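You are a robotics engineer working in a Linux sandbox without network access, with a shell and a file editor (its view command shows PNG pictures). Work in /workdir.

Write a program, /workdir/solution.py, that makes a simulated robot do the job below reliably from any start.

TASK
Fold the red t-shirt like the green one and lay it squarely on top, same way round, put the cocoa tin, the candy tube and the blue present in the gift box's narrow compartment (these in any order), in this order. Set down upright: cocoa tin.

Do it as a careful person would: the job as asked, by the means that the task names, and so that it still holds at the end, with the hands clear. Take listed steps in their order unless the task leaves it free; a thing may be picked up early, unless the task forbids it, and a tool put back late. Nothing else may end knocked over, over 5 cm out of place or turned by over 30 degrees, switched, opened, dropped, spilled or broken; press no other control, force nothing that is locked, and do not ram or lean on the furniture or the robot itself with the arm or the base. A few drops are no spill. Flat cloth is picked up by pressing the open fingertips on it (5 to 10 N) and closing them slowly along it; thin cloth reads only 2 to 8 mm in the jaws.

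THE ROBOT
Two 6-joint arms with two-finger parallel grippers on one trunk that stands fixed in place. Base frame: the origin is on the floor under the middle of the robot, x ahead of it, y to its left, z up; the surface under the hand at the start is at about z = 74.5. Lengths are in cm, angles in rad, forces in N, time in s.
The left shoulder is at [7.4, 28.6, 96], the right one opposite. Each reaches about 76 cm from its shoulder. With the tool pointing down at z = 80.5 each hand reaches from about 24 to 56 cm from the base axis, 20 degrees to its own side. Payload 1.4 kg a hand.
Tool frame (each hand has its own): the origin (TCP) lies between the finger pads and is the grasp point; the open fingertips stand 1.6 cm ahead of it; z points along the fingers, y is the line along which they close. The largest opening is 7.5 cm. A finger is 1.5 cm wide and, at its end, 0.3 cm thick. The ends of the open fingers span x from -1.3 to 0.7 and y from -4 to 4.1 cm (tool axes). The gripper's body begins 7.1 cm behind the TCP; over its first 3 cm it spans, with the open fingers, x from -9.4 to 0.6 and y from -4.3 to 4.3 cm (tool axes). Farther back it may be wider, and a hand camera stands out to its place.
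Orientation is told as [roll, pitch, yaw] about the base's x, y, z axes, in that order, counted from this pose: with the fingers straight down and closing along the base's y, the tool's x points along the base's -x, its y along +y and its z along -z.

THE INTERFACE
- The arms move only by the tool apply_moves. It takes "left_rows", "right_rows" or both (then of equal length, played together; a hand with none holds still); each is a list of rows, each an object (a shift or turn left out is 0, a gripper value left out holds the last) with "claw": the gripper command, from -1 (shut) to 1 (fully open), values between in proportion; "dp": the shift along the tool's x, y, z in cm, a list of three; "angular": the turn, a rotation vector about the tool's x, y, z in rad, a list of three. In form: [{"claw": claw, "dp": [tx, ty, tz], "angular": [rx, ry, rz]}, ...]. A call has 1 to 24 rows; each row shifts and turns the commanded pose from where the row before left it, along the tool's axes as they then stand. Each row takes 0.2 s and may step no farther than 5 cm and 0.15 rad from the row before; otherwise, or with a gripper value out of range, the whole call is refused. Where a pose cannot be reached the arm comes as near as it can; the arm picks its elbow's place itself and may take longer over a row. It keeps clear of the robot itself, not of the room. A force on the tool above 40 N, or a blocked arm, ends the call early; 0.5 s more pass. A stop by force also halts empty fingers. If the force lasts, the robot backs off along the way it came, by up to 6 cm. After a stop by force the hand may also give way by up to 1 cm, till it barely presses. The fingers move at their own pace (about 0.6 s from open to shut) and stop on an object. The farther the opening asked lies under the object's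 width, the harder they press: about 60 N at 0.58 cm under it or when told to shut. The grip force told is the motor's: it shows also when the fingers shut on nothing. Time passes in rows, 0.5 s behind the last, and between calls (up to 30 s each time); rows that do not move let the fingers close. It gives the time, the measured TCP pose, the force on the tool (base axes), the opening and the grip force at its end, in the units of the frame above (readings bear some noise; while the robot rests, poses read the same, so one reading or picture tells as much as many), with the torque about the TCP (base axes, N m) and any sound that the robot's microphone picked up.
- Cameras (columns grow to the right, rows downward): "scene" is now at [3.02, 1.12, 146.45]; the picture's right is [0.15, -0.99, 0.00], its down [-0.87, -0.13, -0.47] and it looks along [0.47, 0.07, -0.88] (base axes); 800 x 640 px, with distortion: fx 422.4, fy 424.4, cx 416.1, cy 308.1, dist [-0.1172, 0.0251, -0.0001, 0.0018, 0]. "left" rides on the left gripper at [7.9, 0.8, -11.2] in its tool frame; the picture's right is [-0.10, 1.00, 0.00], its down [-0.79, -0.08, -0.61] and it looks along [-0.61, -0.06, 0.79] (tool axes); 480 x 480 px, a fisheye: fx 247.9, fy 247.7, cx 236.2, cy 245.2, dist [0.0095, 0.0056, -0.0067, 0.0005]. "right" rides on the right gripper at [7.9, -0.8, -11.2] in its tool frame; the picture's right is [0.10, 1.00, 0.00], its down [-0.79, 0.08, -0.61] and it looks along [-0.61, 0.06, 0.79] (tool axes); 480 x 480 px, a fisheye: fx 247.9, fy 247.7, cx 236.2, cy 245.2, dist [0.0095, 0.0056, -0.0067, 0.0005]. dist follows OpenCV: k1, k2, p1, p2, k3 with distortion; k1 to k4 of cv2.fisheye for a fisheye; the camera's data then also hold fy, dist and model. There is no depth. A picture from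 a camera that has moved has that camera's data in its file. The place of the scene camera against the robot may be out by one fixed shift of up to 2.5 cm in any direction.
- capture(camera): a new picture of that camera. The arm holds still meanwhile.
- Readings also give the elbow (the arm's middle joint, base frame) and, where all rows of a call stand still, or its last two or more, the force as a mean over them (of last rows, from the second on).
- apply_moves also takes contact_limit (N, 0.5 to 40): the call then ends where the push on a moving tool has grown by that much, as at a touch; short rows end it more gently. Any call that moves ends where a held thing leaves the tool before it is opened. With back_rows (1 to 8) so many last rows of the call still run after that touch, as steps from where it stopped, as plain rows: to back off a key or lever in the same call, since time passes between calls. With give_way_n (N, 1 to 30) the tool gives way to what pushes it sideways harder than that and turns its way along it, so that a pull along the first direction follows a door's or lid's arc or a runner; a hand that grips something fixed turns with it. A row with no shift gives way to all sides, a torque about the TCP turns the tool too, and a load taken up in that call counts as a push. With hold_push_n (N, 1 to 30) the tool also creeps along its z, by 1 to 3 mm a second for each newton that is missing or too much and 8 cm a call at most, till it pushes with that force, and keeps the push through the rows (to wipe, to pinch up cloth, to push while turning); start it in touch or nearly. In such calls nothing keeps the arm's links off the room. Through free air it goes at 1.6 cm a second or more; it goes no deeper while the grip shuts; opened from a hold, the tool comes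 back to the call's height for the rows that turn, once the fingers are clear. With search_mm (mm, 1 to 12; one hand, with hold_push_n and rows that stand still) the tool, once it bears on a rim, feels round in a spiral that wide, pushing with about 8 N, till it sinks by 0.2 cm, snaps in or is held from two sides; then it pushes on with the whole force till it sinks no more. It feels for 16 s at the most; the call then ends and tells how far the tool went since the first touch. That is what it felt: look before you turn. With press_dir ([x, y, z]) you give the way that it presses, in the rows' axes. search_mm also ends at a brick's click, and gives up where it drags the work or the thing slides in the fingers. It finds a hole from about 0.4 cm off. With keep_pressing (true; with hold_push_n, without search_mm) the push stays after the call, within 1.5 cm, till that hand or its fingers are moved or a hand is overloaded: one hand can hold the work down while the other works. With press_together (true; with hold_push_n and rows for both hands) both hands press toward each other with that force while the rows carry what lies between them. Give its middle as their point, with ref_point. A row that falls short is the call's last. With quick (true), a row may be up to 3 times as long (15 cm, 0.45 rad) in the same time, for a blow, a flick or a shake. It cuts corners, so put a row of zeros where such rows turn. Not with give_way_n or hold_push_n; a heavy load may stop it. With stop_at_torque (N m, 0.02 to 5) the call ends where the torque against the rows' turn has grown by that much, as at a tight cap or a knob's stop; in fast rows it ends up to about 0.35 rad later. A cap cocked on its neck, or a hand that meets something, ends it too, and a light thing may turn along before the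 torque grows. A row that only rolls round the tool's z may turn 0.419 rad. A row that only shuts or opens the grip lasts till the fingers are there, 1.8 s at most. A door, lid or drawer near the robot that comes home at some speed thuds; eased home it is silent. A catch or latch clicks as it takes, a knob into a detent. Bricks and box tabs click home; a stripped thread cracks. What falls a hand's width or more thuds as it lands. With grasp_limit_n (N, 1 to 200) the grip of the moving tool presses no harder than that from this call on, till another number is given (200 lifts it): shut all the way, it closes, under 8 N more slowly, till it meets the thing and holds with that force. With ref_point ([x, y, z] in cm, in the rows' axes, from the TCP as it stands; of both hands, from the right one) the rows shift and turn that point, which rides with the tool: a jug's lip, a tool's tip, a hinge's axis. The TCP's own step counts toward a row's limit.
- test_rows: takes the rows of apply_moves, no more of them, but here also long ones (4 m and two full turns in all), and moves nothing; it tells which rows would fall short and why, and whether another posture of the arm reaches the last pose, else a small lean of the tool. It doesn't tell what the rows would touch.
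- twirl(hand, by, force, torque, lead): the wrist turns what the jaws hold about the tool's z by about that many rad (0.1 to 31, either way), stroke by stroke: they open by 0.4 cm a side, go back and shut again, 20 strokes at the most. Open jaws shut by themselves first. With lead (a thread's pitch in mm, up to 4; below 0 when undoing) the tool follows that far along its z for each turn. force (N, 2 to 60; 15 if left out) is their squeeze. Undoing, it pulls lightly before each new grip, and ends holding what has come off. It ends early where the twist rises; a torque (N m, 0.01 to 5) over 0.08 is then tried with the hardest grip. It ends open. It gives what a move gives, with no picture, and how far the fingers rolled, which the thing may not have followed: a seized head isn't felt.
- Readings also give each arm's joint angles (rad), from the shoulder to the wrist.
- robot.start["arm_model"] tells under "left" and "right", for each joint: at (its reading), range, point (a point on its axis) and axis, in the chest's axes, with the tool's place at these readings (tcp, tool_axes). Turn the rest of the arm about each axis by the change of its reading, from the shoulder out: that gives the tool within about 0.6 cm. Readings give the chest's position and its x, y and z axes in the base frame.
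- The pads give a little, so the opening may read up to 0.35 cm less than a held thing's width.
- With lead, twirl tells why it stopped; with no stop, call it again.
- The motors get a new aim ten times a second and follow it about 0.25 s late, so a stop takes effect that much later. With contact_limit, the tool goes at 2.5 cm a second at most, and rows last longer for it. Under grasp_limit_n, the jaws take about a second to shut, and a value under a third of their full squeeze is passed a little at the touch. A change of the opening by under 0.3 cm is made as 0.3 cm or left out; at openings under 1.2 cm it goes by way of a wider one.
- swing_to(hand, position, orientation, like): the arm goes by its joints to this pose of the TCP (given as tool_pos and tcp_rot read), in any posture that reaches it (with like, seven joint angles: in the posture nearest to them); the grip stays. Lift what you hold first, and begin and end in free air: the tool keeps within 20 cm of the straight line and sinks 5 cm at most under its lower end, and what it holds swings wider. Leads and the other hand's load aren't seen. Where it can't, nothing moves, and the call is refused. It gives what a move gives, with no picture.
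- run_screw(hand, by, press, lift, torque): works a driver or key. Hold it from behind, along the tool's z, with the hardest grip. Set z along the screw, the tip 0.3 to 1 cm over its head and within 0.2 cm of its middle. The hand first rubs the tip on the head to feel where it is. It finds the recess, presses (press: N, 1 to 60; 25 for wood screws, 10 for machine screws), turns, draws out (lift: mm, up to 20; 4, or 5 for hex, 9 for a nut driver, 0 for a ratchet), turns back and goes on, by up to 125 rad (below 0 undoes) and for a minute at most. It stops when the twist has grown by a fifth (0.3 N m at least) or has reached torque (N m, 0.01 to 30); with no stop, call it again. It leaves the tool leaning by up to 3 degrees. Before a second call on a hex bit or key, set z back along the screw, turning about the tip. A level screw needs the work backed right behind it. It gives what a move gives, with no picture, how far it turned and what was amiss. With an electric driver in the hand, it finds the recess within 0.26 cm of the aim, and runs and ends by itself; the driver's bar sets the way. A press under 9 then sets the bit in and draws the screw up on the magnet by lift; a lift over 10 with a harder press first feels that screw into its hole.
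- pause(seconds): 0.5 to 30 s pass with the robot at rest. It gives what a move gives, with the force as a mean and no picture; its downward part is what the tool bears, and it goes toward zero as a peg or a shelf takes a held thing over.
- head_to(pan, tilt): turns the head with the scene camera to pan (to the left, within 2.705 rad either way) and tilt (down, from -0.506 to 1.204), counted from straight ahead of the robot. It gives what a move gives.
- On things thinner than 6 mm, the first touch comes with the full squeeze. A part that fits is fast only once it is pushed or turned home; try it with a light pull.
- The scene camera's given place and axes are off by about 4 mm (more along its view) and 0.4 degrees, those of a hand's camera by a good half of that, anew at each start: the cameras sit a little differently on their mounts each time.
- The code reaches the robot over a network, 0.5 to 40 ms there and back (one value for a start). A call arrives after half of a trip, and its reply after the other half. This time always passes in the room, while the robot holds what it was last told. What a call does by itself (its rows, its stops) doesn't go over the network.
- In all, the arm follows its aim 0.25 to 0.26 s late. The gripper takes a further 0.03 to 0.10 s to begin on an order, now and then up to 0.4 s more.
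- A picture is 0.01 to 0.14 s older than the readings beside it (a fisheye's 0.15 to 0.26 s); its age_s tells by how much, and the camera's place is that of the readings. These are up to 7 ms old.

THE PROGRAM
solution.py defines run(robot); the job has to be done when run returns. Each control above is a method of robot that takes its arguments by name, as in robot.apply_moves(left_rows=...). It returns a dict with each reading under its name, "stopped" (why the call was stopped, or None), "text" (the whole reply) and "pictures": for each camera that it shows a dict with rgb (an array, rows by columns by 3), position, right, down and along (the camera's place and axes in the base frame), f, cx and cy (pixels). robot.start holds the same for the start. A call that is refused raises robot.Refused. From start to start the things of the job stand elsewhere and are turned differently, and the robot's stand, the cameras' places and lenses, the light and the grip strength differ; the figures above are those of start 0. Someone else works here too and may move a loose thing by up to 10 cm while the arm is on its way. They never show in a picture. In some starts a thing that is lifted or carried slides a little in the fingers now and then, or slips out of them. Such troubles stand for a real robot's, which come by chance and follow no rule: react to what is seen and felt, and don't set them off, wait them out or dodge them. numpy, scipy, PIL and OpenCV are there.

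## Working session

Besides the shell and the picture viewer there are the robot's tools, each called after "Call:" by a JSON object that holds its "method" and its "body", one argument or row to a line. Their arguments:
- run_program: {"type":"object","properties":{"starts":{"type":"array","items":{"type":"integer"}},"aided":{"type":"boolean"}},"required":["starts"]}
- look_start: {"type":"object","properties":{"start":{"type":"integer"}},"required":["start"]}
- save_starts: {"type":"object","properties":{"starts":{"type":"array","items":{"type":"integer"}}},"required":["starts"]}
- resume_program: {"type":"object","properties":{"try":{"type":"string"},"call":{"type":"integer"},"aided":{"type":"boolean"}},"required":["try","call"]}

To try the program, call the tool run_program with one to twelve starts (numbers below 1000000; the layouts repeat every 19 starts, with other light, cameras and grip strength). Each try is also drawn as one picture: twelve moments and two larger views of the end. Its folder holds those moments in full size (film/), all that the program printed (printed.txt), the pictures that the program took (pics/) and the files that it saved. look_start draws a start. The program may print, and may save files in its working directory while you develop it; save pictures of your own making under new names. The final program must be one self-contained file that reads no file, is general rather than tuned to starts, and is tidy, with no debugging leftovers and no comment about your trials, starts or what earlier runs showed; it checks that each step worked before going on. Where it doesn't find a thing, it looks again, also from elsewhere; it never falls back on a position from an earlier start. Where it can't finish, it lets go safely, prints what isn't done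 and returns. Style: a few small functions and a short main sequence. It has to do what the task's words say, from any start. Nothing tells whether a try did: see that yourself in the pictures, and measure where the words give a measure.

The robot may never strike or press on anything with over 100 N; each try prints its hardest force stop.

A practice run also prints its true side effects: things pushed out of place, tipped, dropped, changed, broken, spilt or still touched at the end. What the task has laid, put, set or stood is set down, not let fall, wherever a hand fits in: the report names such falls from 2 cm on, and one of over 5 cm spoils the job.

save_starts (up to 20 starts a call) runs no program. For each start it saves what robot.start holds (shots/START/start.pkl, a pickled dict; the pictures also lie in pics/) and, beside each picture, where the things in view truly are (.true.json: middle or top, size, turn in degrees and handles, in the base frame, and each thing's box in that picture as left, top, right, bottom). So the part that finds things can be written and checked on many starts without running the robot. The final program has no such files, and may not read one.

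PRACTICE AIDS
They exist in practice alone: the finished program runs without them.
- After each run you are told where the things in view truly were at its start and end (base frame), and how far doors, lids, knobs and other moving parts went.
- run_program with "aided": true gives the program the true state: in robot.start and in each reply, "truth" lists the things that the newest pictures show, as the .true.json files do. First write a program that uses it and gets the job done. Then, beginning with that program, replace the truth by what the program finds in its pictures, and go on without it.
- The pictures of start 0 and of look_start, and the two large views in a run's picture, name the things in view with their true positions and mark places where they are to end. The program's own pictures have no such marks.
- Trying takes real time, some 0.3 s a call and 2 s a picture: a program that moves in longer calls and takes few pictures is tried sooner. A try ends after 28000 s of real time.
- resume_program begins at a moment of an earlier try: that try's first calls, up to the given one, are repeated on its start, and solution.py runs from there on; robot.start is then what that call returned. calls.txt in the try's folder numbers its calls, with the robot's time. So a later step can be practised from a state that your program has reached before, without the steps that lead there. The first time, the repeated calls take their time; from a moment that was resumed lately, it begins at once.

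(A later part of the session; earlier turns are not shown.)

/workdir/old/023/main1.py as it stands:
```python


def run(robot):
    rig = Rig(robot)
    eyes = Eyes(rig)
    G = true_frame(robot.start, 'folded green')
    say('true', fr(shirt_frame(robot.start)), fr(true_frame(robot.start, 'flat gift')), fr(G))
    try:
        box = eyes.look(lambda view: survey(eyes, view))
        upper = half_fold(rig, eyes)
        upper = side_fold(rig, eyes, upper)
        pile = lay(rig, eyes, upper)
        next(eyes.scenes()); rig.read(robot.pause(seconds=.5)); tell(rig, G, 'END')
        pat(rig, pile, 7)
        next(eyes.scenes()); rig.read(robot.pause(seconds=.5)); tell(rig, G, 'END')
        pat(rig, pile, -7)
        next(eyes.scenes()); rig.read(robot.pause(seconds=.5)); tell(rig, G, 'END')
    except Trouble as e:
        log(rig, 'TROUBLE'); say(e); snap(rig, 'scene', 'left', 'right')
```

Call:
{"method": "run_program", "body": {
  "starts": [0,1,3,5,7,9,10,12,14,16,17,18],
  "aided": true
}}

```text
start 0: the program ran to its end; ended at 356 s after 239 calls; force stops 0; side effects: none; picture: runs/026_start0/film.png
truly, at the start (base frame, cm): red t-shirt middle [45.0, 32.1, 74.7], its own corners (two of the hem, then the upper outer ends) [[21.6, 15.8, 74.7], [22.1, 49.1, 74.7], [56.9, 57.1, 74.8], [56.1, 6.7, 74.8]], the middle of its top edge [65.3, 31.8, 74.7], 100% lying open; cocoa tin middle [37.2, -37.6, 77.5], turned -13.0 degrees; gift box's narrow compartment top [61.1, -13.6, 74.9], turned -89.0 degrees; candy tube middle [28.7, -40.2, 78.2], turned 169.0 degrees; blue present middle [52.3, -39.6, 76.3], turned -17.0 degrees; folded green t-shirt middle [42.9, -13.9, 75.9], turned -89.0 degrees; flat gift box middle [47.8,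 -13.8, 76.0], turned -89.0 degrees
truly, at the end (base frame, cm): red t-shirt middle [41.6, -14.3, 78.2], its own corners (two of the hem, then the upper outer ends) [[47.5, -13.3, 78.8], [47.6, -14.5, 78.3], [46.9, -12.9, 77.1], [43.0, -15.8, 79.2]], the middle of its top edge [53.3, -11.6, 77.1], 30% lying open; cocoa tin middle [60.8, -13.9, 77.9], turned 5.0 degrees; gift box's narrow compartment top [61.1, -13.6, 74.9], turned -89.0 degrees; candy tube middle [61.4, -7.2, 78.6], turned -133.0 degrees; blue present middle [61.4, -20.7, 76.7], turned 2.0 degrees; folded green t-shirt middle [42.9, -13.9, 75.9], turned -89.0 degrees; flat gift box middle [47.8, -13.8, 76.0], turned -89.0 degrees
Done.

start 1: the program ran to its end; ended at 375 s after 250 calls; force stops 0; side effects: none; picture: runs/026_start1/film.png
truly, at the start (base frame, cm): red t-shirt middle [48.6, 35.6, 74.7], its own corners (two of the hem, then the upper outer ends) [[23.9, 21.3, 74.7], [27.2, 54.5, 74.7], [62.5, 59.6, 74.8], [57.6, 9.4, 74.8]], the middle of its top edge [68.8, 33.7, 74.7], 100% lying open; cocoa tin middle [33.6, -35.4, 77.5], turned -82.0 degrees; gift box's narrow compartment top [59.4, -17.8, 74.9], turned -92.0 degrees; candy tube middle [23.4, -30.9, 78.2], turned -173.0 degrees; blue present middle [43.1, -35.5, 76.3], turned 79.0 degrees; folded green t-shirt middle [41.3, -17.3, 75.9], turned -92.0 degrees; flat gift box middle [46.2, -17.4, 76.0], turned -92.0 degrees
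truly, at the end (base frame, cm): red t-shirt middle [40.7, -16.3, 78.0], its own corners (two of the hem, then the upper outer ends) [[49.4, -11.4, 77.4], [52.0, -25.8, 76.2], [43.7, -16.2, 77.1], [42.7, -18.7, 77.5]], the middle of its top edge [51.3, -14.8, 77.4], 31% lying open; cocoa tin middle [58.9, -18.2, 77.9], turned -39.0 degrees; gift box's narrow compartment top [59.4, -17.8, 74.9], turned -92.0 degrees; candy tube middle [59.8, -11.3, 78.6], turned -100.0 degrees; blue present middle [59.2, -25.2, 76.7], turned 178.0 degrees; folded green t-shirt middle [41.3, -17.3, 75.9], turned -92.0 degrees; flat gift box middle [46.2, -17.4, 76.0], turned -92.0 degrees
Not done: the red t-shirt (an edge is 2.7 cm off)

start 3: the program ran to its end; ended at 290 s after 187 calls; force stops 0; side effects: none; picture: runs/026_start3/film.png
truly, at the start (base frame, cm): red t-shirt middle [54.9, 36.4, 74.7], its own corners (two of the hem, then the upper outer ends) [[33.8, 17.2, 74.7], [30.0, 50.3, 74.7], [63.5, 62.7, 74.8], [69.2, 12.6, 74.8]], the middle of its top edge [75.1, 38.7, 74.7], 100% lying open; cocoa tin middle [51.3, -30.1, 77.5], turned 14.0 degrees; gift box's narrow compartment top [59.5, -9.4, 74.9], turned -91.0 degrees; candy tube middle [27.5, -27.6, 78.2], turned -157.0 degrees; blue present middle [37.7, -34.1, 76.3], turned -26.0 degrees; folded green t-shirt middle [41.4, -9.1, 75.9], turned -91.0 degrees; flat gift box middle [46.3, -9.2, 76.0], turned -91.0 degrees
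truly, at the end (base frame, cm): red t-shirt middle [39.6, -8.8, 78.1], its own corners (two of the hem, then the upper outer ends) [[47.9, -9.1, 77.5], [50.1, -13.2, 77.1], [41.3, -7.6, 77.1], [40.0, -11.2, 78.0]], the middle of its top edge [50.0, -8.7, 78.3], 29% lying open; cocoa tin middle [59.2, -9.8, 77.9], turned 19.0 degrees; gift box's narrow compartment top [59.5, -9.4, 74.9], turned -91.0 degrees; candy tube middle [59.8, -2.6, 78.6], turned -88.0 degrees; blue present middle [59.5, -16.7, 76.7], turned -5.0 degrees; folded green t-shirt middle [41.8, -8.0, 75.9], turned -89.0 degrees
Done.

start 5: the program ran to its end; ended at 285 s after 189 calls; force stops 0; side effects: none; picture: runs/026_start5/film.png
truly, at the start (base frame, cm): red t-shirt middle [49.6, 28.3, 74.7], its own corners (two of the hem, then the upper outer ends) [[28.8, 8.8, 74.7], [24.5, 41.8, 74.7], [57.8, 54.8, 74.8], [64.2, 4.7, 74.8]], the middle of its top edge [69.7, 30.9, 74.7], 100% lying open; cocoa tin middle [51.7, -40.6, 77.5], turned -66.0 degrees; gift box's narrow compartment top [59.5, -18.3, 74.9], turned -100.0 degrees; candy tube middle [22.4, -26.8, 78.2], turned 59.0 degrees; blue present middle [42.7, -37.9, 76.3], turned -86.0 degrees; folded green t-shirt middle [41.6, -15.0, 75.9], turned -101.0 degrees; flat gift box middle [46.5, -15.9, 76.0], turned -100.0 degrees
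truly, at the end (base frame, cm): red t-shirt middle [39.5, -15.7, 78.0], its own corners (two of the hem, then the upper outer ends) [[49.3, -14.3, 77.8], [48.1, -21.6, 77.4], [43.1, -16.1, 77.1], [42.6, -20.5, 77.6]], the middle of its top edge [50.0, -16.9, 77.2], 29% lying open; cocoa tin middle [58.8, -18.6, 77.9], turned -58.0 degrees; gift box's narrow compartment top [59.5, -18.3, 74.9], turned -100.0 degrees; candy tube middle [61.3, -11.9, 78.6], turned -47.0 degrees; blue present middle [58.0, -25.7, 76.7], turned -101.0 degrees; folded green t-shirt middle [41.6, -15.0, 75.9], turned -101.0 degrees; flat gift box middle [46.5, -15.9, 76.0], turned -100.0 degrees
Not done: the red t-shirt (an edge is 2.8 cm off)

start 7: the program ran to its end; ended at 287 s after 185 calls; force stops 0; side effects: none; picture: runs/026_start7/film.png
truly, at the start (base frame, cm): red t-shirt middle [47.9, 31.0, 74.7], its own corners (two of the hem, then the upper outer ends) [[22.7, 17.7, 74.7], [27.2, 50.7, 74.7], [62.7, 54.5, 74.8], [55.9, 4.5, 74.8]], the middle of its top edge [68.0, 28.3, 74.7], 100% lying open; cocoa tin middle [24.0, -39.3, 77.5], turned 88.0 degrees; gift box's narrow compartment top [54.0, -17.9, 74.9], turned -87.0 degrees; candy tube middle [39.7, -40.9, 78.2], turned 132.0 degrees; blue present middle [48.9, -38.9, 76.3], turned -140.0 degrees; folded green t-shirt middle [35.8, -19.1, 75.9], turned -87.0 degrees; flat gift box middle [40.7, -18.7, 76.0], turned -87.0 degrees
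truly, at the end (base frame, cm): red t-shirt middle [32.9, -18.3, 78.1], its own corners (two of the hem, then the upper outer ends) [[39.8, -15.0, 77.4], [41.8, -22.8, 77.1], [32.8, -17.6, 77.1], [37.5, -20.0, 77.1]], the middle of its top edge [43.2, -18.2, 77.1], 29% lying open; cocoa tin middle [54.1, -18.7, 77.9], turned 99.0 degrees; gift box's narrow compartment top [54.0, -17.9, 74.9], turned -87.0 degrees; candy tube middle [52.9, -12.2, 78.6], turned 155.0 degrees; blue present middle [54.3, -25.6, 76.7], turned -87.0 degrees; folded green t-shirt middle [35.9, -19.0, 75.9], turned -87.0 degrees; flat gift box middle [40.7, -18.7, 76.0], turned -87.0 degrees
Not done: the red t-shirt (an edge is 3.6 cm off)

start 9: the program ran to its end; ended at 451 s after 294 calls; force stops 0; side effects: none; picture: runs/026_start9/film.png
truly, at the start (base frame, cm): red t-shirt middle [52.1, 31.6, 74.7], its own corners (two of the hem, then the upper outer ends) [[31.5, 11.9, 74.7], [26.9, 44.9, 74.7], [60.0, 58.1, 74.8], [66.9, 8.2, 74.8]], the middle of its top edge [72.2, 34.4, 74.7], 100% lying open; cocoa tin middle [33.7, -32.9, 77.5], turned -52.0 degrees; gift box's narrow compartment top [64.0, -11.3, 74.9], turned -95.0 degrees; candy tube middle [54.4, -32.6, 78.2], turned 80.0 degrees; blue present middle [47.0, -31.7, 76.3], turned 43.0 degrees; folded green t-shirt middle [45.9, -9.7, 75.9], turned -96.0 degrees; flat gift box middle [50.8, -10.1, 76.0], turned -95.0 degrees
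truly, at the end (base frame, cm): red t-shirt middle [42.4, -11.0, 78.4], its own corners (two of the hem, then the upper outer ends) [[43.0, -15.7, 77.8], [41.5, -8.8, 77.1], [46.5, -8.3, 77.1], [46.2, -12.5, 77.4]], the middle of its top edge [54.1, -11.2, 77.1], 27% lying open; cocoa tin middle [62.5, -11.6, 77.9], turned -57.0 degrees; gift box's narrow compartment top [63.9, -11.3, 74.9], turned -95.0 degrees; candy tube middle [64.5, -4.9, 78.6], turned 92.0 degrees; blue present middle [63.6, -18.5, 76.7], turned 105.0 degrees
Not done: the red t-shirt (an edge is 2.5 cm off), cocoa tin

start 10: the program ran to its end; ended at 267 s after 178 calls; force stops 0; side effects: none; picture: runs/026_start10/film.png
truly, at the start (base frame, cm): red t-shirt middle [45.0, 30.3, 74.7], its own corners (two of the hem, then the upper outer ends) [[21.3, 14.4, 74.7], [22.5, 47.7, 74.7], [57.4, 55.1, 74.8], [55.6, 4.7, 74.8]], the middle of its top edge [65.3, 29.6, 74.7], 100% lying open; cocoa tin middle [21.1, -32.1, 77.5], turned 86.0 degrees; gift box's narrow compartment top [48.3, -9.9, 74.9], turned -89.0 degrees; candy tube middle [37.9, -28.5, 78.2], turned 172.0 degrees; blue present middle [46.2, -35.1, 76.3], turned -108.0 degrees; folded green t-shirt middle [30.1, -10.2, 75.9], turned -90.0 degrees; flat gift box middle [35.0, -10.1, 76.0], turned -89.0 degrees
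truly, at the end (base frame, cm): red t-shirt middle [28.0, -10.4, 78.1], its own corners (two of the hem, then the upper outer ends) [[34.7, -8.5, 78.3], [36.2, -13.7, 77.1], [29.8, -9.4, 77.1], [32.1, -11.7, 77.4]], the middle of its top edge [38.5, -10.1, 77.1], 31% lying open; cocoa tin middle [48.3, -10.6, 77.9], turned 59.0 degrees; gift box's narrow compartment top [48.3, -9.9, 74.9], turned -89.0 degrees; candy tube middle [47.6, -3.7, 78.6], turned 173.0 degrees; blue present middle [48.2, -17.5, 76.7], turned -92.0 degrees; folded green t-shirt middle [30.1, -10.2, 75.9], turned -90.0 degrees; flat gift box middle [35.0, -10.1, 76.0], turned -89.0 degrees
Done.

start 12: the program ran to its end; ended at 68 s after 48 calls; force stops 1, the hardest at 40 N; side effects: none; picture: runs/026_start12/film.png
truly, at the start (base frame, cm): red t-shirt middle [57.6, 34.0, 74.7], its own corners (two of the hem, then the upper outer ends) [[33.2, 19.3, 74.7], [35.8, 52.5, 74.7], [71.0, 58.3, 74.8], [67.1, 8.0, 74.8]], the middle of its top edge [77.8, 32.5, 74.7], 100% lying open; cocoa tin middle [33.1, -38.5, 77.5], turned 88.0 degrees; gift box's narrow compartment top [66.2, -15.6, 74.9], turned -79.0 degrees; candy tube middle [39.5, -41.2, 78.2], turned 111.0 degrees; blue present middle [53.7, -40.6, 76.3], turned 122.0 degrees; folded green t-shirt middle [48.4, -19.1, 75.9], turned -79.0 degrees; flat gift box middle [53.2, -18.1, 76.0], turned -79.0 degrees
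truly, at the end (base frame, cm): red t-shirt middle [43.2, 25.7, 75.0], its own corners (two of the hem, then the upper outer ends) [[34.9, 7.2, 76.1], [32.1, 35.7, 78.7], [49.6, 51.8, 74.6], [54.8, 2.1, 74.6]], the middle of its top edge [60.8, 27.8, 74.7], 78% lying open; cocoa tin middle [33.1, -38.5, 77.5], turned 88.0 degrees; gift box's narrow compartment top [66.2, -15.6, 74.9], turned -79.0 degrees; candy tube middle [39.5, -41.2, 78.2], turned 111.0 degrees; blue present middle [53.7, -40.6, 76.3], turned 122.0 degrees; folded green t-shirt middle [48.4, -19.1, 75.9], turned -79.0 degrees
Stopped: a pose is out of reach
Not done: the red t-shirt, the gifts

start 14: the program ran to its end; ended at 514 s after 322 calls; force stops 1, the hardest at 40 N; side effects: none; picture: runs/026_start14/film.png
truly, at the start (base frame, cm): red t-shirt middle [54.1, 32.3, 74.7], its own corners (two of the hem, then the upper outer ends) [[30.1, 16.9, 74.7], [31.9, 50.1, 74.7], [66.9, 56.8, 74.8], [64.2, 6.4, 74.8]], the middle of its top edge [74.4, 31.2, 74.7], 100% lying open; cocoa tin middle [53.6, -35.0, 77.5], turned 94.0 degrees; gift box's narrow compartment top [68.0, -10.5, 74.9], turned -83.0 degrees; candy tube middle [29.4, -20.3, 78.2], turned 56.0 degrees; blue present middle [31.1, -31.9, 76.3], turned -124.0 degrees; folded green t-shirt middle [50.0, -12.7, 75.9], turned -84.0 degrees; flat gift box middle [54.9, -12.1, 76.0], turned -83.0 degrees
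truly, at the end (base frame, cm): red t-shirt middle [47.4, -12.3, 78.1], its own corners (two of the hem, then the upper outer ends) [[50.9, -8.2, 77.6], [54.6, -17.1, 77.9], [50.2, -11.2, 77.1], [52.4, -13.5, 77.1]], the middle of its top edge [57.7, -10.7, 77.1], 30% lying open; cocoa tin middle [67.8, -12.0, 77.2], turned 111.0 degrees; gift box's narrow compartment top [67.9, -10.5, 74.9], turned -84.0 degrees; candy tube middle [65.1, -4.2, 78.6], turned 2.0 degrees; blue present middle [69.7, -18.5, 76.7], turned -62.0 degrees
Not done: the red t-shirt (an edge is 3.5 cm off), cocoa tin

start 16: the program ran to its end; ended at 305 s after 202 calls; force stops 0; side effects: none; picture: runs/026_start16/film.png
truly, at the start (base frame, cm): red t-shirt middle [53.6, 21.2, 74.7], its own corners (two of the hem, then the upper outer ends) [[32.2, 2.3, 74.7], [28.9, 35.4, 74.7], [62.5, 47.4, 74.8], [67.5, -2.8, 74.8]], the middle of its top edge [73.8, 23.2, 74.7], 100% lying open; cocoa tin middle [33.8, -44.0, 77.5], turned 58.0 degrees; gift box's narrow compartment top [65.6, -24.5, 74.9], turned -104.0 degrees; candy tube middle [56.2, -45.7, 78.2], turned -141.0 degrees; blue present middle [43.4, -45.0, 76.3], turned -163.0 degrees; folded green t-shirt middle [47.9, -20.2, 75.9], turned -104.0 degrees; flat gift box middle [52.7, -21.4, 76.0], turned -104.0 degrees
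truly, at the end (base frame, cm): red t-shirt middle [46.4, -20.3, 78.0], its own corners (two of the hem, then the upper outer ends) [[54.4, -20.9, 77.7], [55.0, -28.9, 77.1], [50.4, -23.7, 77.2], [46.3, -23.8, 77.9]], the middle of its top edge [56.9, -21.5, 77.7], 30% lying open; cocoa tin middle [64.5, -25.0, 77.9], turned 56.0 degrees; gift box's narrow compartment top [65.6, -24.5, 74.9], turned -104.0 degrees; candy tube middle [67.1, -18.5, 78.6], turned -123.0 degrees; blue present middle [64.2, -31.6, 76.7], turned -103.0 degrees; folded green t-shirt middle [47.9, -20.2, 75.9], turned -104.0 degrees
Done.

start 17: the program ran to its end; ended at 289 s after 191 calls; force stops 0; side effects: none; picture: runs/026_start17/film.png
truly, at the start (base frame, cm): red t-shirt middle [55.4, 35.1, 74.7], its own corners (two of the hem, then the upper outer ends) [[33.5, 16.9, 74.7], [31.1, 50.1, 74.7], [65.1, 61.1, 74.8], [68.7, 10.8, 74.8]], the middle of its top edge [75.6, 36.6, 74.7], 100% lying open; cocoa tin middle [42.6, -30.1, 77.5], turned 56.0 degrees; gift box's narrow compartment top [59.6, -12.2, 74.9], turned -92.0 degrees; candy tube middle [54.2, -30.5, 78.2], turned -54.0 degrees; blue present middle [31.0, -30.8, 76.3], turned -25.0 degrees; folded green t-shirt middle [41.5, -11.6, 75.9], turned -92.0 degrees; flat gift box middle [46.4, -11.7, 76.0], turned -92.0 degrees
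truly, at the end (base frame, cm): red t-shirt middle [39.6, -11.8, 78.0], its own corners (two of the hem, then the upper outer ends) [[49.7, -8.3, 78.2], [49.2, -16.5, 77.1], [40.4, -10.4, 77.1], [41.8, -14.8, 77.5]], the middle of its top edge [49.7, -12.1, 77.7], 29% lying open; cocoa tin middle [59.7, -12.8, 77.9], turned 60.0 degrees; gift box's narrow compartment top [59.6, -12.2, 74.9], turned -92.0 degrees; candy tube middle [60.1, -6.4, 78.6], turned -50.0 degrees; blue present middle [59.4, -19.8, 76.7], turned -2.0 degrees; folded green t-shirt middle [41.4, -11.6, 75.9], turned -92.0 degrees
Not done: the red t-shirt (an edge is 2.6 cm off)

start 18: the program ran to its end; ended at 290 s after 194 calls; force stops 0; side effects: none; picture: runs/026_start18/film.png
truly, at the start (base frame, cm): red t-shirt middle [56.5, 22.1, 74.7], its own corners (two of the hem, then the upper outer ends) [[31.6, 8.2, 74.7], [35.4, 41.3, 74.7], [70.8, 45.9, 74.8], [65.1, -4.2, 74.8]], the middle of its top edge [76.7, 19.8, 74.7], 100% lying open; cocoa tin middle [42.4, -45.2, 77.5], turned -66.0 degrees; gift box's narrow compartment top [67.9, -18.0, 74.9], turned -84.0 degrees; candy tube middle [50.0, -49.2, 78.2], turned -130.0 degrees; blue present middle [54.8, -41.1, 76.3], turned -81.0 degrees; folded green t-shirt middle [49.9, -20.0, 75.9], turned -84.0 degrees; flat gift box middle [54.7, -19.4, 76.0], turned -84.0 degrees
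truly, at the end (base frame, cm): red t-shirt middle [50.7, -21.1, 78.2], its own corners (two of the hem, then the upper outer ends) [[59.2, -17.0, 77.1], [58.4, -23.4, 77.4], [56.9, -20.6, 77.1], [52.3, -25.4, 78.5]], the middle of its top edge [60.1, -16.8, 77.9], 28% lying open; cocoa tin middle [66.9, -18.7, 77.9], turned -35.0 degrees; gift box's narrow compartment top [67.9, -18.0, 74.9], turned -84.0 degrees; candy tube middle [66.9, -11.9, 78.6], turned -55.0 degrees; blue present middle [68.8, -25.9, 76.7], turned -72.0 degrees; door middle [-5.0, 83.4, 99.9], turned to 0.0 degrees (shut 0.0, open 100.0); folded green t-shirt middle [49.9, -19.8, 75.9], turned -84.0 degrees
truly, parts that move: door turns from 0 (shut) to 100 (open) degrees: 0 at the start, 0 to 0 on the way, 0 at the end
Done.
```

```bash
cd /workdir && mkdir -p old/026 && cp p*.py main1.py dev.py old/026/ && python sum.py 026 && grep -h "^edges" runs/026_*/log.txt; python fin.py v/f026.png 6 10 79.5 $(ls -d runs/026_* | sort -t t -k3 -n)
```

```text
  0 -11.3,  7.5  -8.8, -9.1  10.0,-10.8   9.3,  9.4 n 10.3, 2.1 80.8 | 20.1 -6.1..-7.6 | 0.18, 0.15 0.2 0.34 0.29 0.22 0.29 0.35 0.62 RETRY pinch RETRY pinch RETRY pinch
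  1 -11.5,  8.9  -7.7, -9.7  11.3, -9.3   8.3, 11.5 n  9.9, 2.8 80.5 | 21.4 -8.6..-8.8 | 0.22, 0.22 0.18 0.59 0.48 LAPSE stopped in row 5 (right hand): the held thing left the tool; the stopped in row 5 (right hand): the held thing left the tool; RETRY   t=203 r [ 35.2 -36.   90.5] d[-0.1  0.1  0.9] a[-7. 21. -2.] F
  3 -10.9,  8.9 -12.5, -9.6   9.4, -8.7   7.4,  8.5 n  8.2,-0.8 80.4 | 22.1 -7.5..-7.2 | 0.25, 0.29 0.22 0.47 0.79
  5 -11.4,  8.0 -12.6, -9.8   6.7,-11.9   8.4,  8.6 n  8.6,-0.3 80.1 | 21.2 -6.4..-7.0 | 0.22, 0.23 0.2 0.49 0.67
  7 -11.5,  9.8 -12.1, -9.6   6.9, -8.3   7.7,  9.5 n  7.3, 0.4 80.5 | 21.2 -8.4..-7.3 | 0.22, 0.19 0.22 0.67 0.79
  9 -11.1,  6.7 -11.9, -9.1   7.1,-10.6   8.5,  7.8 n  8.3,-0.6 81.4 | 21.5 -6.8..-6.4 | 0.23, 0.3 0.23 0.3 0.76 LAPSE [('right', "row 1 (row 1: the arm can't take that pose from this RETRY   t=195 r [ 46.8 -30.2  79.9] d[-0.6 -0.3 -1.2] a[-46.  26.   1. RETRY   t=209 r [ 36.5 -31.   83.9] d[-0.1  0.2 -0.5] a[45. 25. -1.] F
 10 -11.3,  8.9 -11.4,-10.2   6.8,-10.7   8.5,  8.9 n  8.4, 0.1 80.3 | 20.4 -7.1..-7.1 | 0.22, 0.18 0.24 0.64 0.4
 12  |  | 0.21, 0.21 LAPSE stopped in row 21 (left hand): the force on the tool passed its  RETRY   t=30 l [34.5 39.2 94.2] d[0. 0. 0.] a[89. -1.  3.] F[3. 1. 1.] LAPSE [('left ', "row 11 (row 11: the arm would meet the robot's body;
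 14 -10.8,  9.3 -12.8, -8.1   6.4,-10.7   7.7,  9.4 n  8.0, 1.1 80.9 | 22.0 -8.6..-8.2 | 0.26, 0.29 0.22 0.45 0.58 LAPSE [('right', "row 1 (row 1: the arm can't take that pose from this LAPSE [('right', "row 1 (row 1: the arm can't take that pose from this RETRY   t=324 r [21.4 13.1 84.2] d[-0.   0.2 -0.5] a[89. -0. -0.] F[-2
 16 -10.3,  9.6 -10.2,-10.6   9.8, -9.7   7.9,  9.7 n  9.0, 0.9 80.2 | 20.9 -7.5..-7.4 | 0.23, 0.23 0.2 0.53 0.56 RETRY   t=193 r [ 33.  -43.8  81.2] d[-0.4 -0.1 -0.7] a[-26.  30.   0.
 17 -10.4,  9.1 -12.4, -9.9   9.1, -8.9   7.9,  9.6 n  8.3,-0.2 80.6 | 22.1 -6.7..-7.4 | 0.23, 0.15 0.23 0.72 0.65
 18 -10.9,  5.7  -7.6,-10.6  11.3, -9.4   8.5,  9.7 n 10.5, 1.9 80.4 | 21.9 -7.9..-7.4 | 0.22, 0.25 0.22 0.83 0.4
    -11.1   8.9 -11.9  -9.7   9.1  -9.7   8.3   9.4   8.4   0.4  80.5
      0.4   1.2   1.9   0.7   1.8   1.1   0.5   0.9   1.0   1.1   0.3
edges [-11.9  10.9 -10.8  10.5]
edges [-11.1  11.  -10.   12.1]
edges [-12.4   9.  -11.2   9.9]
edges [-12.9   8.  -10.6  11.5]
edges [-11.6   9.3 -11.2  10.4]
edges [-12.8   8.9 -11.1  10.4]
edges [-10.4  12.8 -10.7   9.9]
edges [-12.   10.   -9.9  10. ]
edges [-12.7   8.6 -11.5   9. ]
edges [-13.    7.9 -10.3  11.9]
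edges [-13.2   8.9 -10.5   8. ]
```

```bash
cd /workdir && cat runs/026_start12/log.txt | cut -c1-260
```

```text
true (34.5 35.9 -4°) (53.2 -18.1 11°) (48.4 -19.1 11°)

reset   t=4 l [21.9 49.9 97.9] d[0.1 0.1 0.1] a[51.  0.  1.] F[-1. -2. -2.] w 7.50 | r [ 29.3 -31.  110.4] d[-0.3  0.   0.6] a[-1. 31.  0.] F[ 0.  1. -2.] w 7.50
place (49.6 -19.2 11°) 1.0
box [ 54.39 -17.97   0.19] 0.68
place (35.7 36.4 -5°) 0.98
survey -47.75 [ 0.   0.  -0.8]
place (35.2 36.0 -4°) 0.99
place (49.2 -19.0 11°) 1.0
box [ 53.88 -17.7    0.19] 0.66
fix left [ 1.1 -1.3 -0.1] [-0.  2. -1.] 1.0 304
fix right [ 1.1 -1.3 -0.1] [-0. -1.  1.] 1.0 297
down    t=20 l [35.2 52.1 74.6] d[-1.3 -0.7 -2.1] a[86.  1. -3.] F[-0.  1.  8.] w 3.23 | r [32.9 22.4 75.4] d[-1.6 -2.8 -5.4] a[85. 27. -4.] F[-2. -5. 11.] w 3.23
   off [array([-0.1,  0. ]), array([-0.1, -0.2])]
shut    t=23 l [35.9 51.8 74.6] d[-0.6 -0.5 -2.1] a[85.  1. -3.] F[-4. -1.  9.] w 0.23 | r [33.4 22.6 75.3] d[-0.7 -3.1 -5.4] a[85. 27. -4.] F[-5. -6.  9.] w 0.21
   off [array([-1. , -0.2]), array([-1.2,  0.1])]
   widths [0.21, 0.21]
aim (11.6 25.0 0°)
LAPSE stopped in row 21 (left hand): the force on the tool passed its limit at 40 N (the readings are from after the stop); the commanded pose is now the measured one
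RETRY   t=30 l [34.5 39.2 94.2] d[0. 0. 0.] a[89. -1.  3.] F[3. 1. 1.] w 0.21 | r [33.8 10.9 94.9] d[0. 0. 0.] a[92. 15. -9.] F[2. 3. 2.] w 0.19
stopped in row 21 (left hand): the force on the tool passed its limit at 40 N (the readings are from after the stop); the commanded pose is now the measured one
place (18.3 23.3 6°) 0.72
place (49.2 -19.0 11°) 1.0
box [ 53.85 -17.7    0.2 ] 0.7
LAPSE [('left ', "row 11 (row 11: the arm would meet the robot's body; short by 0.5 cm and 0.07 rad)")]
LAPSE [('left ', "row 1 (row 1: the arm would meet the robot's body; short by 0.4 cm and 0.07 rad)")]
LAPSE [('left ', "row 1 (row 1: the arm would meet the robot's body; short by 0.4 cm and 0.07 rad)")]
LAPSE [('left ', "row 1 (row 1: the arm would meet the robot's body; short by 0.4 cm and 0.07 rad)")]
LAPSE [('left ', "row 1 (row 1: the arm would meet the robot's body; short by 0.5 cm and 0.07 rad)")]
LAPSE [('left ', "row 1 (row 1: the arm would meet the robot's body; short by 0.5 cm and 0.07 rad)")]
LAPSE [('left ', "row 1 (row 1: the arm would meet the robot's body; short by 0.4 cm and 0.07 rad)")]
RETRY   t=48 l [16.4 37.4 86. ] d[ 1.5  0.8 -0.4] a[90. -7.  2.] F[-1. -3. -1.] w 3.21 | r [20.2  8.6 86.3] d[ 0.9  0.1 -1.5] a[95.  1.  0.] F[0. 0. 1.] w 3.19
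a pose is out of reach
reset   t=52 l [21.8 49.6 97.9] d[0.2 0.4 0.1] a[50.  0. -1.] F[-1. -2. -2.] w 3.21 | r [ 28.4 -31.1 111.8] d[ 0.6  0.1 -0.8] a[-1. 32. -1.] F[ 0.  1. -3.] w 3.19
place (18.3 23.3 6°) 0.71
place (49.2 -19.0 11°) 1.0
box [ 53.88 -17.78   0.19] 0.64
LAPSE [('left ', "row 11 (row 11: the arm would meet the robot's body; short by 0.7 cm and 0.122 rad)")]
LAPSE [('left ', "row 1 (row 1: the arm would meet the robot's body; short by 0.6 cm and 0.087 rad)")]
LAPSE [('left ', "row 1 (row 1: the arm would meet the robot's body; short by 0.6 cm and 0.087 rad)")]
LAPSE [('left ', "row 1 (row 1: the arm would meet the robot's body; short by 0.5 cm and 0.087 rad)")]
LAPSE [('left ', "row 1 (row 1: the arm would meet the robot's body; short by 0.6 cm and 0.087 rad)")]
LAPSE [('left ', "row 1 (row 1: the arm would meet the robot's body; short by 0.5 cm and 0.087 rad)")]
LAPSE [('left ', "row 1 (row 1: the arm would meet the robot's body; short by 0.5 cm and 0.087 rad)")]
TROUBLE t=63 l [17.9 38.1 86.2] d[ 0.2  0.1 -0.4] a[93. -3.  1.] F[ 0. -2. -0.] w 3.21 | r [20.2  8.6 86.4] d[ 0.9  0.1 -1.6] a[95.  1.  0.] F[1. 1. 2.] w 3.19
a pose is out of reach
reset   t=68 l [21.9 49.6 97.9] d[0.1 0.4 0.1] a[51.  0.  0.] F[-2. -3. -3.] w 3.21 | r [ 28.2 -31.3 111.6] d[ 0.8  0.3 -0.6] a[-1. 32. -1.] F[-2.  0. -2.] w 3.19
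```

View /workdir/v/f026.png

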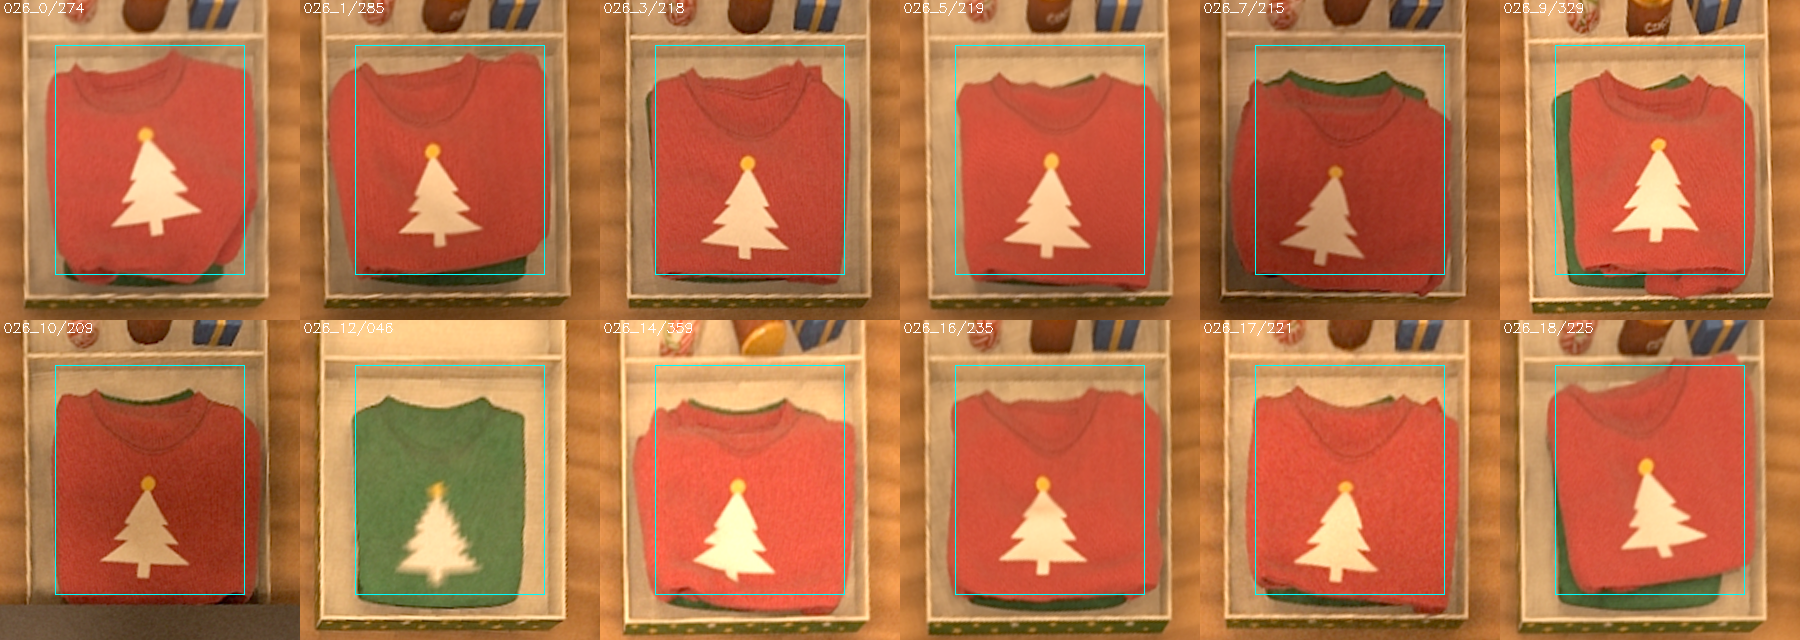

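```bash
cd /workdir; cut -c1-230 runs/026_start9/log.txt | sed -n '/^TRUE END/,$p'
```

```text
TRUE END corners [[-11.1, 6.7], [-11.9, -9.1], [7.1, -10.6], [8.5, 7.8]] own [[-2.3, -6.3], [-4.5, 0.4], [0.5, 1.5], [0.6, -2.8]] neck [ 8.3 -0.6] top 81.4
find cocoa tin 3.00 0.81 [ 34.5 -32.3  77.6] 0 0; 2.10 0.77 [21.2 11.6 76.8] 90 1;
find candy tube 3.73 0.71 [ 55.5 -31.8  78.2] 0 0; 2.69 0.39 [ 57.2 -32.9  76.2] 327 1;
find blue present 2.59 0.61 [ 47.9 -31.1  76.3] 42 0; 2.59 0.61 [ 47.9 -31.1  76.3] 42 0;
plan blue present 1.4 [-48.  25.] [ 5. 25.] [13.2 -7.6]
refind blue present 0.69 [-0.2 -0.5 -0. ] 1.0
refind blue present -0.01 [ 2.  -4.2  5.8] 1.0
RETRY   t=195 r [ 46.8 -30.2  79.9] d[-0.6 -0.3 -1.2] a[-46.  26.   1.] F[0. 1. 2.] w 6.84
the blue present is no longer where it was
find cocoa tin 2.84 0.75 [ 34.5 -32.4  77.5] 0 0; 2.06 0.76 [21.2 11.4 76.8] 90 1;
find candy tube 3.78 0.72 [ 55.5 -31.8  78.2] 0 0; 2.76 0.40 [ 57.1 -32.9  76.3] 327 1;
find blue present 2.48 0.62 [ 38.7 -28.4  76.3] 45 0; 2.48 0.62 [ 38.7 -28.4  76.3] 45 0;
plan blue present 1.4 [46. 25.] [ 5. 25.] [13.2 -7.6]
refind blue present 0.22 [-0.1 -0.2  0.2] 4.0
RETRY   t=209 r [ 36.5 -31.   83.9] d[-0.1  0.2 -0.5] a[45. 25. -1.] F[ 0. -0.  1.] w 6.84
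the blue present is no longer where it was
find cocoa tin 2.88 0.76 [ 34.5 -32.4  77.5] 0 0; 2.11 0.77 [21.2 11.5 76.8] 90 1;
find candy tube 3.75 0.71 [ 55.5 -31.8  78.2] 0 0; 2.67 0.38 [ 57.3 -33.   76.2] -30 1;
find blue present 2.49 0.64 [ 38.7 -28.4  76.3] 45 0; 2.49 0.64 [ 38.7 -28.4  76.3] 45 0;
plan cocoa tin 1.2 [25. 30.] [ 5. 30.] [12.3 -0.7]
refind cocoa tin 0.94 [ 0.5 -0.3 -0.1] 0.0
refind cocoa tin 0.93 [-0.4  0.1  0.2] 0.0
grip    t=232 r [ 34.8 -32.4  77.9] d[-0.1  0.  -0.5] a[26. 31. -0.] F[ 0. -1.  2.] w 4.48
   want [ 34.8 -32.5  78. ]
in hand 0.83 [ 0.21 -0.14 -0.04  0.13]
fix right [-0.1  0.6 -0.4] [-1.  3.  0.] 0.93 207
low -3  t=243 r [ 64.1 -11.4  80.2] d[-0.  -0.5 -1.7] a[ 9. 35.  1.] F[-0.  1.  1.] w 4.48
   want [ 63.9 -11.4  80. ]
set     t=245 r [ 64.4 -11.4  78.7] d[-0.3 -0.5 -2.5] a[ 9. 36.  1.] F[0. 0. 2.] w 4.52
find cocoa tin 2.04 0.76 [21.1 11.9 76.8] 90 1; 2.04 0.39 [ 64.4 -10.9  77.5] 0 0;
find candy tube 3.77 0.71 [ 55.5 -31.8  78.2] 0 0; 2.73 0.39 [ 57.1 -32.9  76.3] 327 1;
find blue present 2.48 0.63 [ 38.7 -28.4  76.3] 45 0; 2.48 0.63 [ 38.7 -28.4  76.3] 45 0;
plan blue present 0.9 [-44.  45.] [15. 30.] [13.2 -7.6]
refind blue present 0.65 [-0.4 -0.2 -0.2] 0.0
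refind blue present 0.73 [ 0.3 -0.3 -0.2] 5.0
grip    t=268 r [ 39.  -29.   75.8] d[-0.1 -0.  -0.4] a[-40.  46.   0.] F[-2.  0.  2.] w 4.14
   want [ 38.9 -29.2  75.8]
in hand 0.77 [-0.1  -0.52  0.12  0.17]
fix right [-0.1  0.6 -0.5] [-0.  2. -0.] 0.98 202
low 22  t=282 r [ 64.8 -18.2  78. ] d[-0.5 -0.2 -1.7] a[14. 42. -0.] F[1. 1. 2.] w 4.14
   want [ 64.7 -18.2  78.1]
set     t=283 r [ 65.  -18.2  76.6] d[-0.7 -0.3 -2.2] a[14. 43. -0.] F[-1.  0.  2.] w 4.10
find cocoa tin 2.09 0.76 [21.1 13.9 76.8] 90 1; 2.07 0.77 [21.1 12.6 76.8] 90 1;
find candy tube 3.77 0.70 [ 55.5 -31.9  78.2] 0 0; 2.70 0.37 [ 57.1 -32.9  76.3] -32 1;
find blue present 2.66 0.63 [ 64.8 -17.8  76.3] 11 0; 2.66 0.63 [ 64.8 -17.8  76.3] 11 0;
plan candy tube 0.6 [-2. 40.] [ 5. 40.] [13.3  6.1]
refind candy tube 0.53 [ 0.6 -0.5  0.3] 0.0
refind candy tube 0.57 [ 0.2 -0.2 -0.5] 0.0
grip    t=308 r [ 57.4 -32.7  79.5] d[ 0.1 -0.3 -0.7] a[-3. 41.  0.] F[-2.  1.  1.] w 3.19
   want [ 56.6 -32.6  79. ]
in hand 0.58 [ 0.5  -1.08 -0.12  0.04]
fix right [-0.3  0.1 -0.5] [-0.  2.  0.] 0.97 213
low -7  t=318 r [67.3 -4.  81.6] d[-0.  -0.5 -0.8] a[10. 45.  1.] F[-6. -2.  0.] w 3.19
   want [67.  -4.1 81.5]
set     t=319 r [67.3 -4.  80.4] d[ 0.  -0.4 -1.8] a[10. 45.  1.] F[-1.  0.  3.] w 3.19
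find cocoa tin 2.06 0.76 [21.2 13.7 76.8] 90 1; 2.05 0.77 [21.1 14.2 76.8] 90 1;
find candy tube 3.16 0.65 [65.6 -3.9 78.2] 0 0; 2.30 0.55 [63.2 -4.1 76.3] 186 1;
find blue present 2.65 0.62 [ 64.8 -17.8  76.3] 11 0; 2.65 0.62 [ 64.8 -17.8  76.3] 11 0;
plan cocoa tin -20.8 [90.  5.] [22. 95.] [-13.1  22.4]
refind cocoa tin 0.32 [ 0.2 -4.2 -1.1] -1.0
RETRY   t=335 r [21.4 14.4 84.7] d[-0.3 -0.2 -1.1] a[89.  6. -1.] F[-2. -3.  1.] w 7.18
the cocoa tin is no longer where it was
find cocoa tin 2.10 0.78 [21.1 11.6 76.8] 90 1; 2.06 0.76 [21.1 14.  76.8] 91 1;
find candy tube 3.15 0.65 [65.6 -3.9 78.2] 0 0; 2.32 0.55 [63.2 -4.2 76.3] 188 1;
find blue present 2.65 0.62 [ 64.8 -17.9  76.3] 12 0; 2.65 0.62 [ 64.8 -17.9  76.3] 12 0;
plan cocoa tin -33.3 [90. 25.] [ 19. 115.] [-9.2 22.7]
refind cocoa tin 0.01 [ 0.1 -0.9 -0.8] 5.0
RETRY   t=351 r [21.6 10.1 83.7] d[-0.5 -0.3 -0.8] a[89. 25. -1.] F[0. 0. 1.] w 7.18
the cocoa tin is no longer where it was
find cocoa tin 2.09 0.75 [21.1 12.6 76.8] 90 1; 2.07 0.76 [21.1 14.6 76.8] 90 1;
find candy tube 3.16 0.65 [65.7 -4.  78.2] 0 0; 2.33 0.55 [63.2 -4.2 76.3] 188 1;
find blue present 2.64 0.63 [ 64.8 -17.9  76.3] 16 0; 2.64 0.63 [ 64.8 -17.9  76.3] 16 0;
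plan cocoa tin -43.2 [90. 45.] [ 44. 135.] [-1.2 23.4]
LAPSE [('right', "row 18 (row 18: the arm would meet the robot's body; short by 2.1 cm and 0.0 rad)")]
refind cocoa tin 0.24 [-2.9 -2.9 -4.7] 35.0
RETRY   t=366 r [21.6  9.1 84. ] d[-0.4 -0.2 -0.6] a[89. 45. -0.] F[-1.  0.  1.] w 7.18
the cocoa tin is no longer where it was
reset   t=373 l [22.  50.1 98. ] d[-0.  -0.1  0. ] a[50.  1. -0.] F[ 0. -0.  0.] w 3.99 | r [ 29.  -30.8 110.8] d[ 0.  -0.2  0.2] a[-1. 32.  1.] F[-1.  0. -3.] w 7.18
find cocoa tin 2.09 0.76 [21.2 11.7 76.8] 91 1; 2.06 0.76 [21.2 12.2 76.8] 91 1;
find candy tube 3.16 0.65 [65.7 -3.9 78.2] 0 0; 2.32 0.56 [63.3 -4.2 76.3] 188 1;
find blue present 2.65 0.62 [ 64.8 -17.8  76.3] 11 0; 2.65 0.62 [ 64.8 -17.8  76.3] 11 0;
plan cocoa tin -43.3 [92. 45.] [ 46. 135.] [-5.2 23. ]
LAPSE [('right', "row 18 (row 18: the arm would meet the robot's body; short by 1.9 cm and 0.0 rad)")]
refind cocoa tin 0.15 [-3.3 -3.9 -5.1] 12.0
RETRY   t=384 r [21.6  8.1 83.6] d[-0.4 -0.  -0.4] a[91. 45. -0.] F[0. 0. 2.] w 7.18
the cocoa tin is no longer where it was
reset   t=391 l [22.  50.1 98. ] d[-0.  -0.1  0. ] a[50.  1. -0.] F[ 0. -1. -0.] w 3.99 | r [ 28.9 -30.8 110.6] d[ 0.1 -0.2  0.4] a[ 0. 32.  0.] F[-1.  0. -3.] w 7.18
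find cocoa tin 2.06 0.77 [21.1 12.  76.8] 90 1; 2.05 0.78 [21.1 12.4 76.8] 90 1;
find candy tube 3.15 0.65 [65.6 -3.9 78.2] 0 0; 2.32 0.55 [63.3 -4.2 76.2] 188 1;
find blue present 2.63 0.63 [ 64.9 -17.9  76.3] 14 0; 2.63 0.63 [ 64.9 -17.9  76.3] 14 0;
plan cocoa tin -17.3 [90.  0.] [21. 90.] [-12.9  19.4]
refind cocoa tin 0.4 [ 0.3 -2.5 -1.1] -3.0
LAPSE [('right', "row 2 (row 2: the arm would meet the robot's body; short by 0.3 cm and 0.0 rad)")]
LAPSE [('right', "row 1 (row 1: the arm would meet the robot's body; short by 1.5 cm and 0.017 rad)")]
LAPSE [('right', "row 1 (row 1: the arm would meet the robot's body; short by 1.4 cm and 0.017 rad)")]
LAPSE [('right', "row 1 (row 1: the arm would meet the robot's body; short by 1.3 cm and 0.017 rad)")]
LAPSE [('right', "row 1 (row 1: the arm would meet the robot's body; short by 1.3 cm and 0.017 rad)")]
LAPSE [('right', "row 1 (row 1: the arm would meet the robot's body; short by 1.3 cm and 0.017 rad)")]
LAPSE [('right', "row 1 (row 1: the arm would meet the robot's body; short by 1.3 cm and 0.017 rad)")]
RETRY   t=406 r [21.1 12.4 81.6] d[0.1 0.1 0. ] a[89. -0. -0.] F[1. 5. 1.] w 7.18
a pose is out of reach
reset   t=413 l [22.  50.1 98. ] d[-0.  -0.1  0. ] a[50.  0. -0.] F[-0.  0.  1.] w 3.99 | r [ 29.3 -31.1 110.5] d[-0.3  0.1  0.5] a[-0. 31. -0.] F[ 0.  1. -2.] w 7.18
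find cocoa tin 2.11 0.76 [21.1 14.  76.8] 90 1; 2.09 0.76 [21.2 13.  76.8] 90 1;
find candy tube 3.19 0.65 [65.7 -4.  78.2] 0 0; 3.07 0.65 [65.8 -3.9 78.2] 0 0;
find blue present 2.63 0.60 [ 64.9 -17.9  76.3] 14 0; 2.63 0.60 [ 64.9 -17.9  76.3] 14 0;
plan cocoa tin -33.4 [90. 25.] [ 19. 115.] [-9.2 22.7]
refind cocoa tin -0.01 [-0.3 -0.9 -1.3] 0.0
RETRY   t=422 r [21.4 12.2 83.8] d[-0.2 -0.  -1. ] a[89. 25. -1.] F[ 0. -0.  1.] w 7.18
the cocoa tin is no longer where it was
find cocoa tin 2.07 0.77 [21.1 12.5 76.8] 90 1; 2.07 0.77 [21.2 12.5 76.8] 90 1;
find candy tube 3.18 0.65 [65.7 -4.  78.2] 0 0; 2.32 0.56 [63.2 -4.2 76.3] 188 1;
find blue present 2.65 0.61 [ 64.8 -17.9  76.3] 14 0; 2.65 0.61 [ 64.8 -17.9  76.3] 14 0;
plan cocoa tin -17.4 [90.  0.] [21. 90.] [-12.9  19.4]
refind cocoa tin 0.35 [ 0.1 -2.5 -1. ] 0.0
LAPSE [('right', "row 2 (row 2: the arm would meet the robot's body; short by 0.7 cm and 0.0 rad)")]
LAPSE [('right', "row 1 (row 1: the arm would meet the robot's body; short by 1.1 cm and 0.0 rad)")]
LAPSE [('right', "row 1 (row 1: the arm would meet the robot's body; short by 1.1 cm and 0.0 rad)")]
LAPSE [('right', "row 1 (row 1: the arm would meet the robot's body; short by 1.1 cm and 0.0 rad)")]
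LAPSE [('right', "row 1 (row 1: the arm would meet the robot's body; short by 1.1 cm and 0.0 rad)")]
LAPSE [('right', "row 1 (row 1: the arm would meet the robot's body; short by 1.1 cm and 0.0 rad)")]
LAPSE [('right', "row 1 (row 1: the arm would meet the robot's body; short by 1.0 cm and 0.0 rad)")]
RETRY   t=443 r [21.3 12.5 80.8] d[-0.1  0.3  0.8] a[89. -2.  0.] F[ 1.  5. -0.] w 7.18
a pose is out of reach
reset   t=450 l [22.  50.1 98. ] d[ 0.  -0.1  0. ] a[50.  0. -0.] F[ 0. -0.  0.] w 3.99 | r [ 29.2 -31.2 110.8] d[-0.2  0.2  0.2] a[-1. 32. -0.] F[ 1.  1. -1.] w 7.18
find cocoa tin 2.07 0.77 [21.2 12.3 76.8] 90 1; 2.04 0.76 [21.2 12.9 76.8] 91 1;
find candy tube 3.18 0.65 [65.7 -4.  78.2] 0 0; 2.33 0.56 [63.2 -4.2 76.3] 188 1;
find blue present 2.66 0.63 [ 64.8 -17.9  76.3] 14 0; 2.66 0.63 [ 64.8 -17.9  76.3] 14 0;
```

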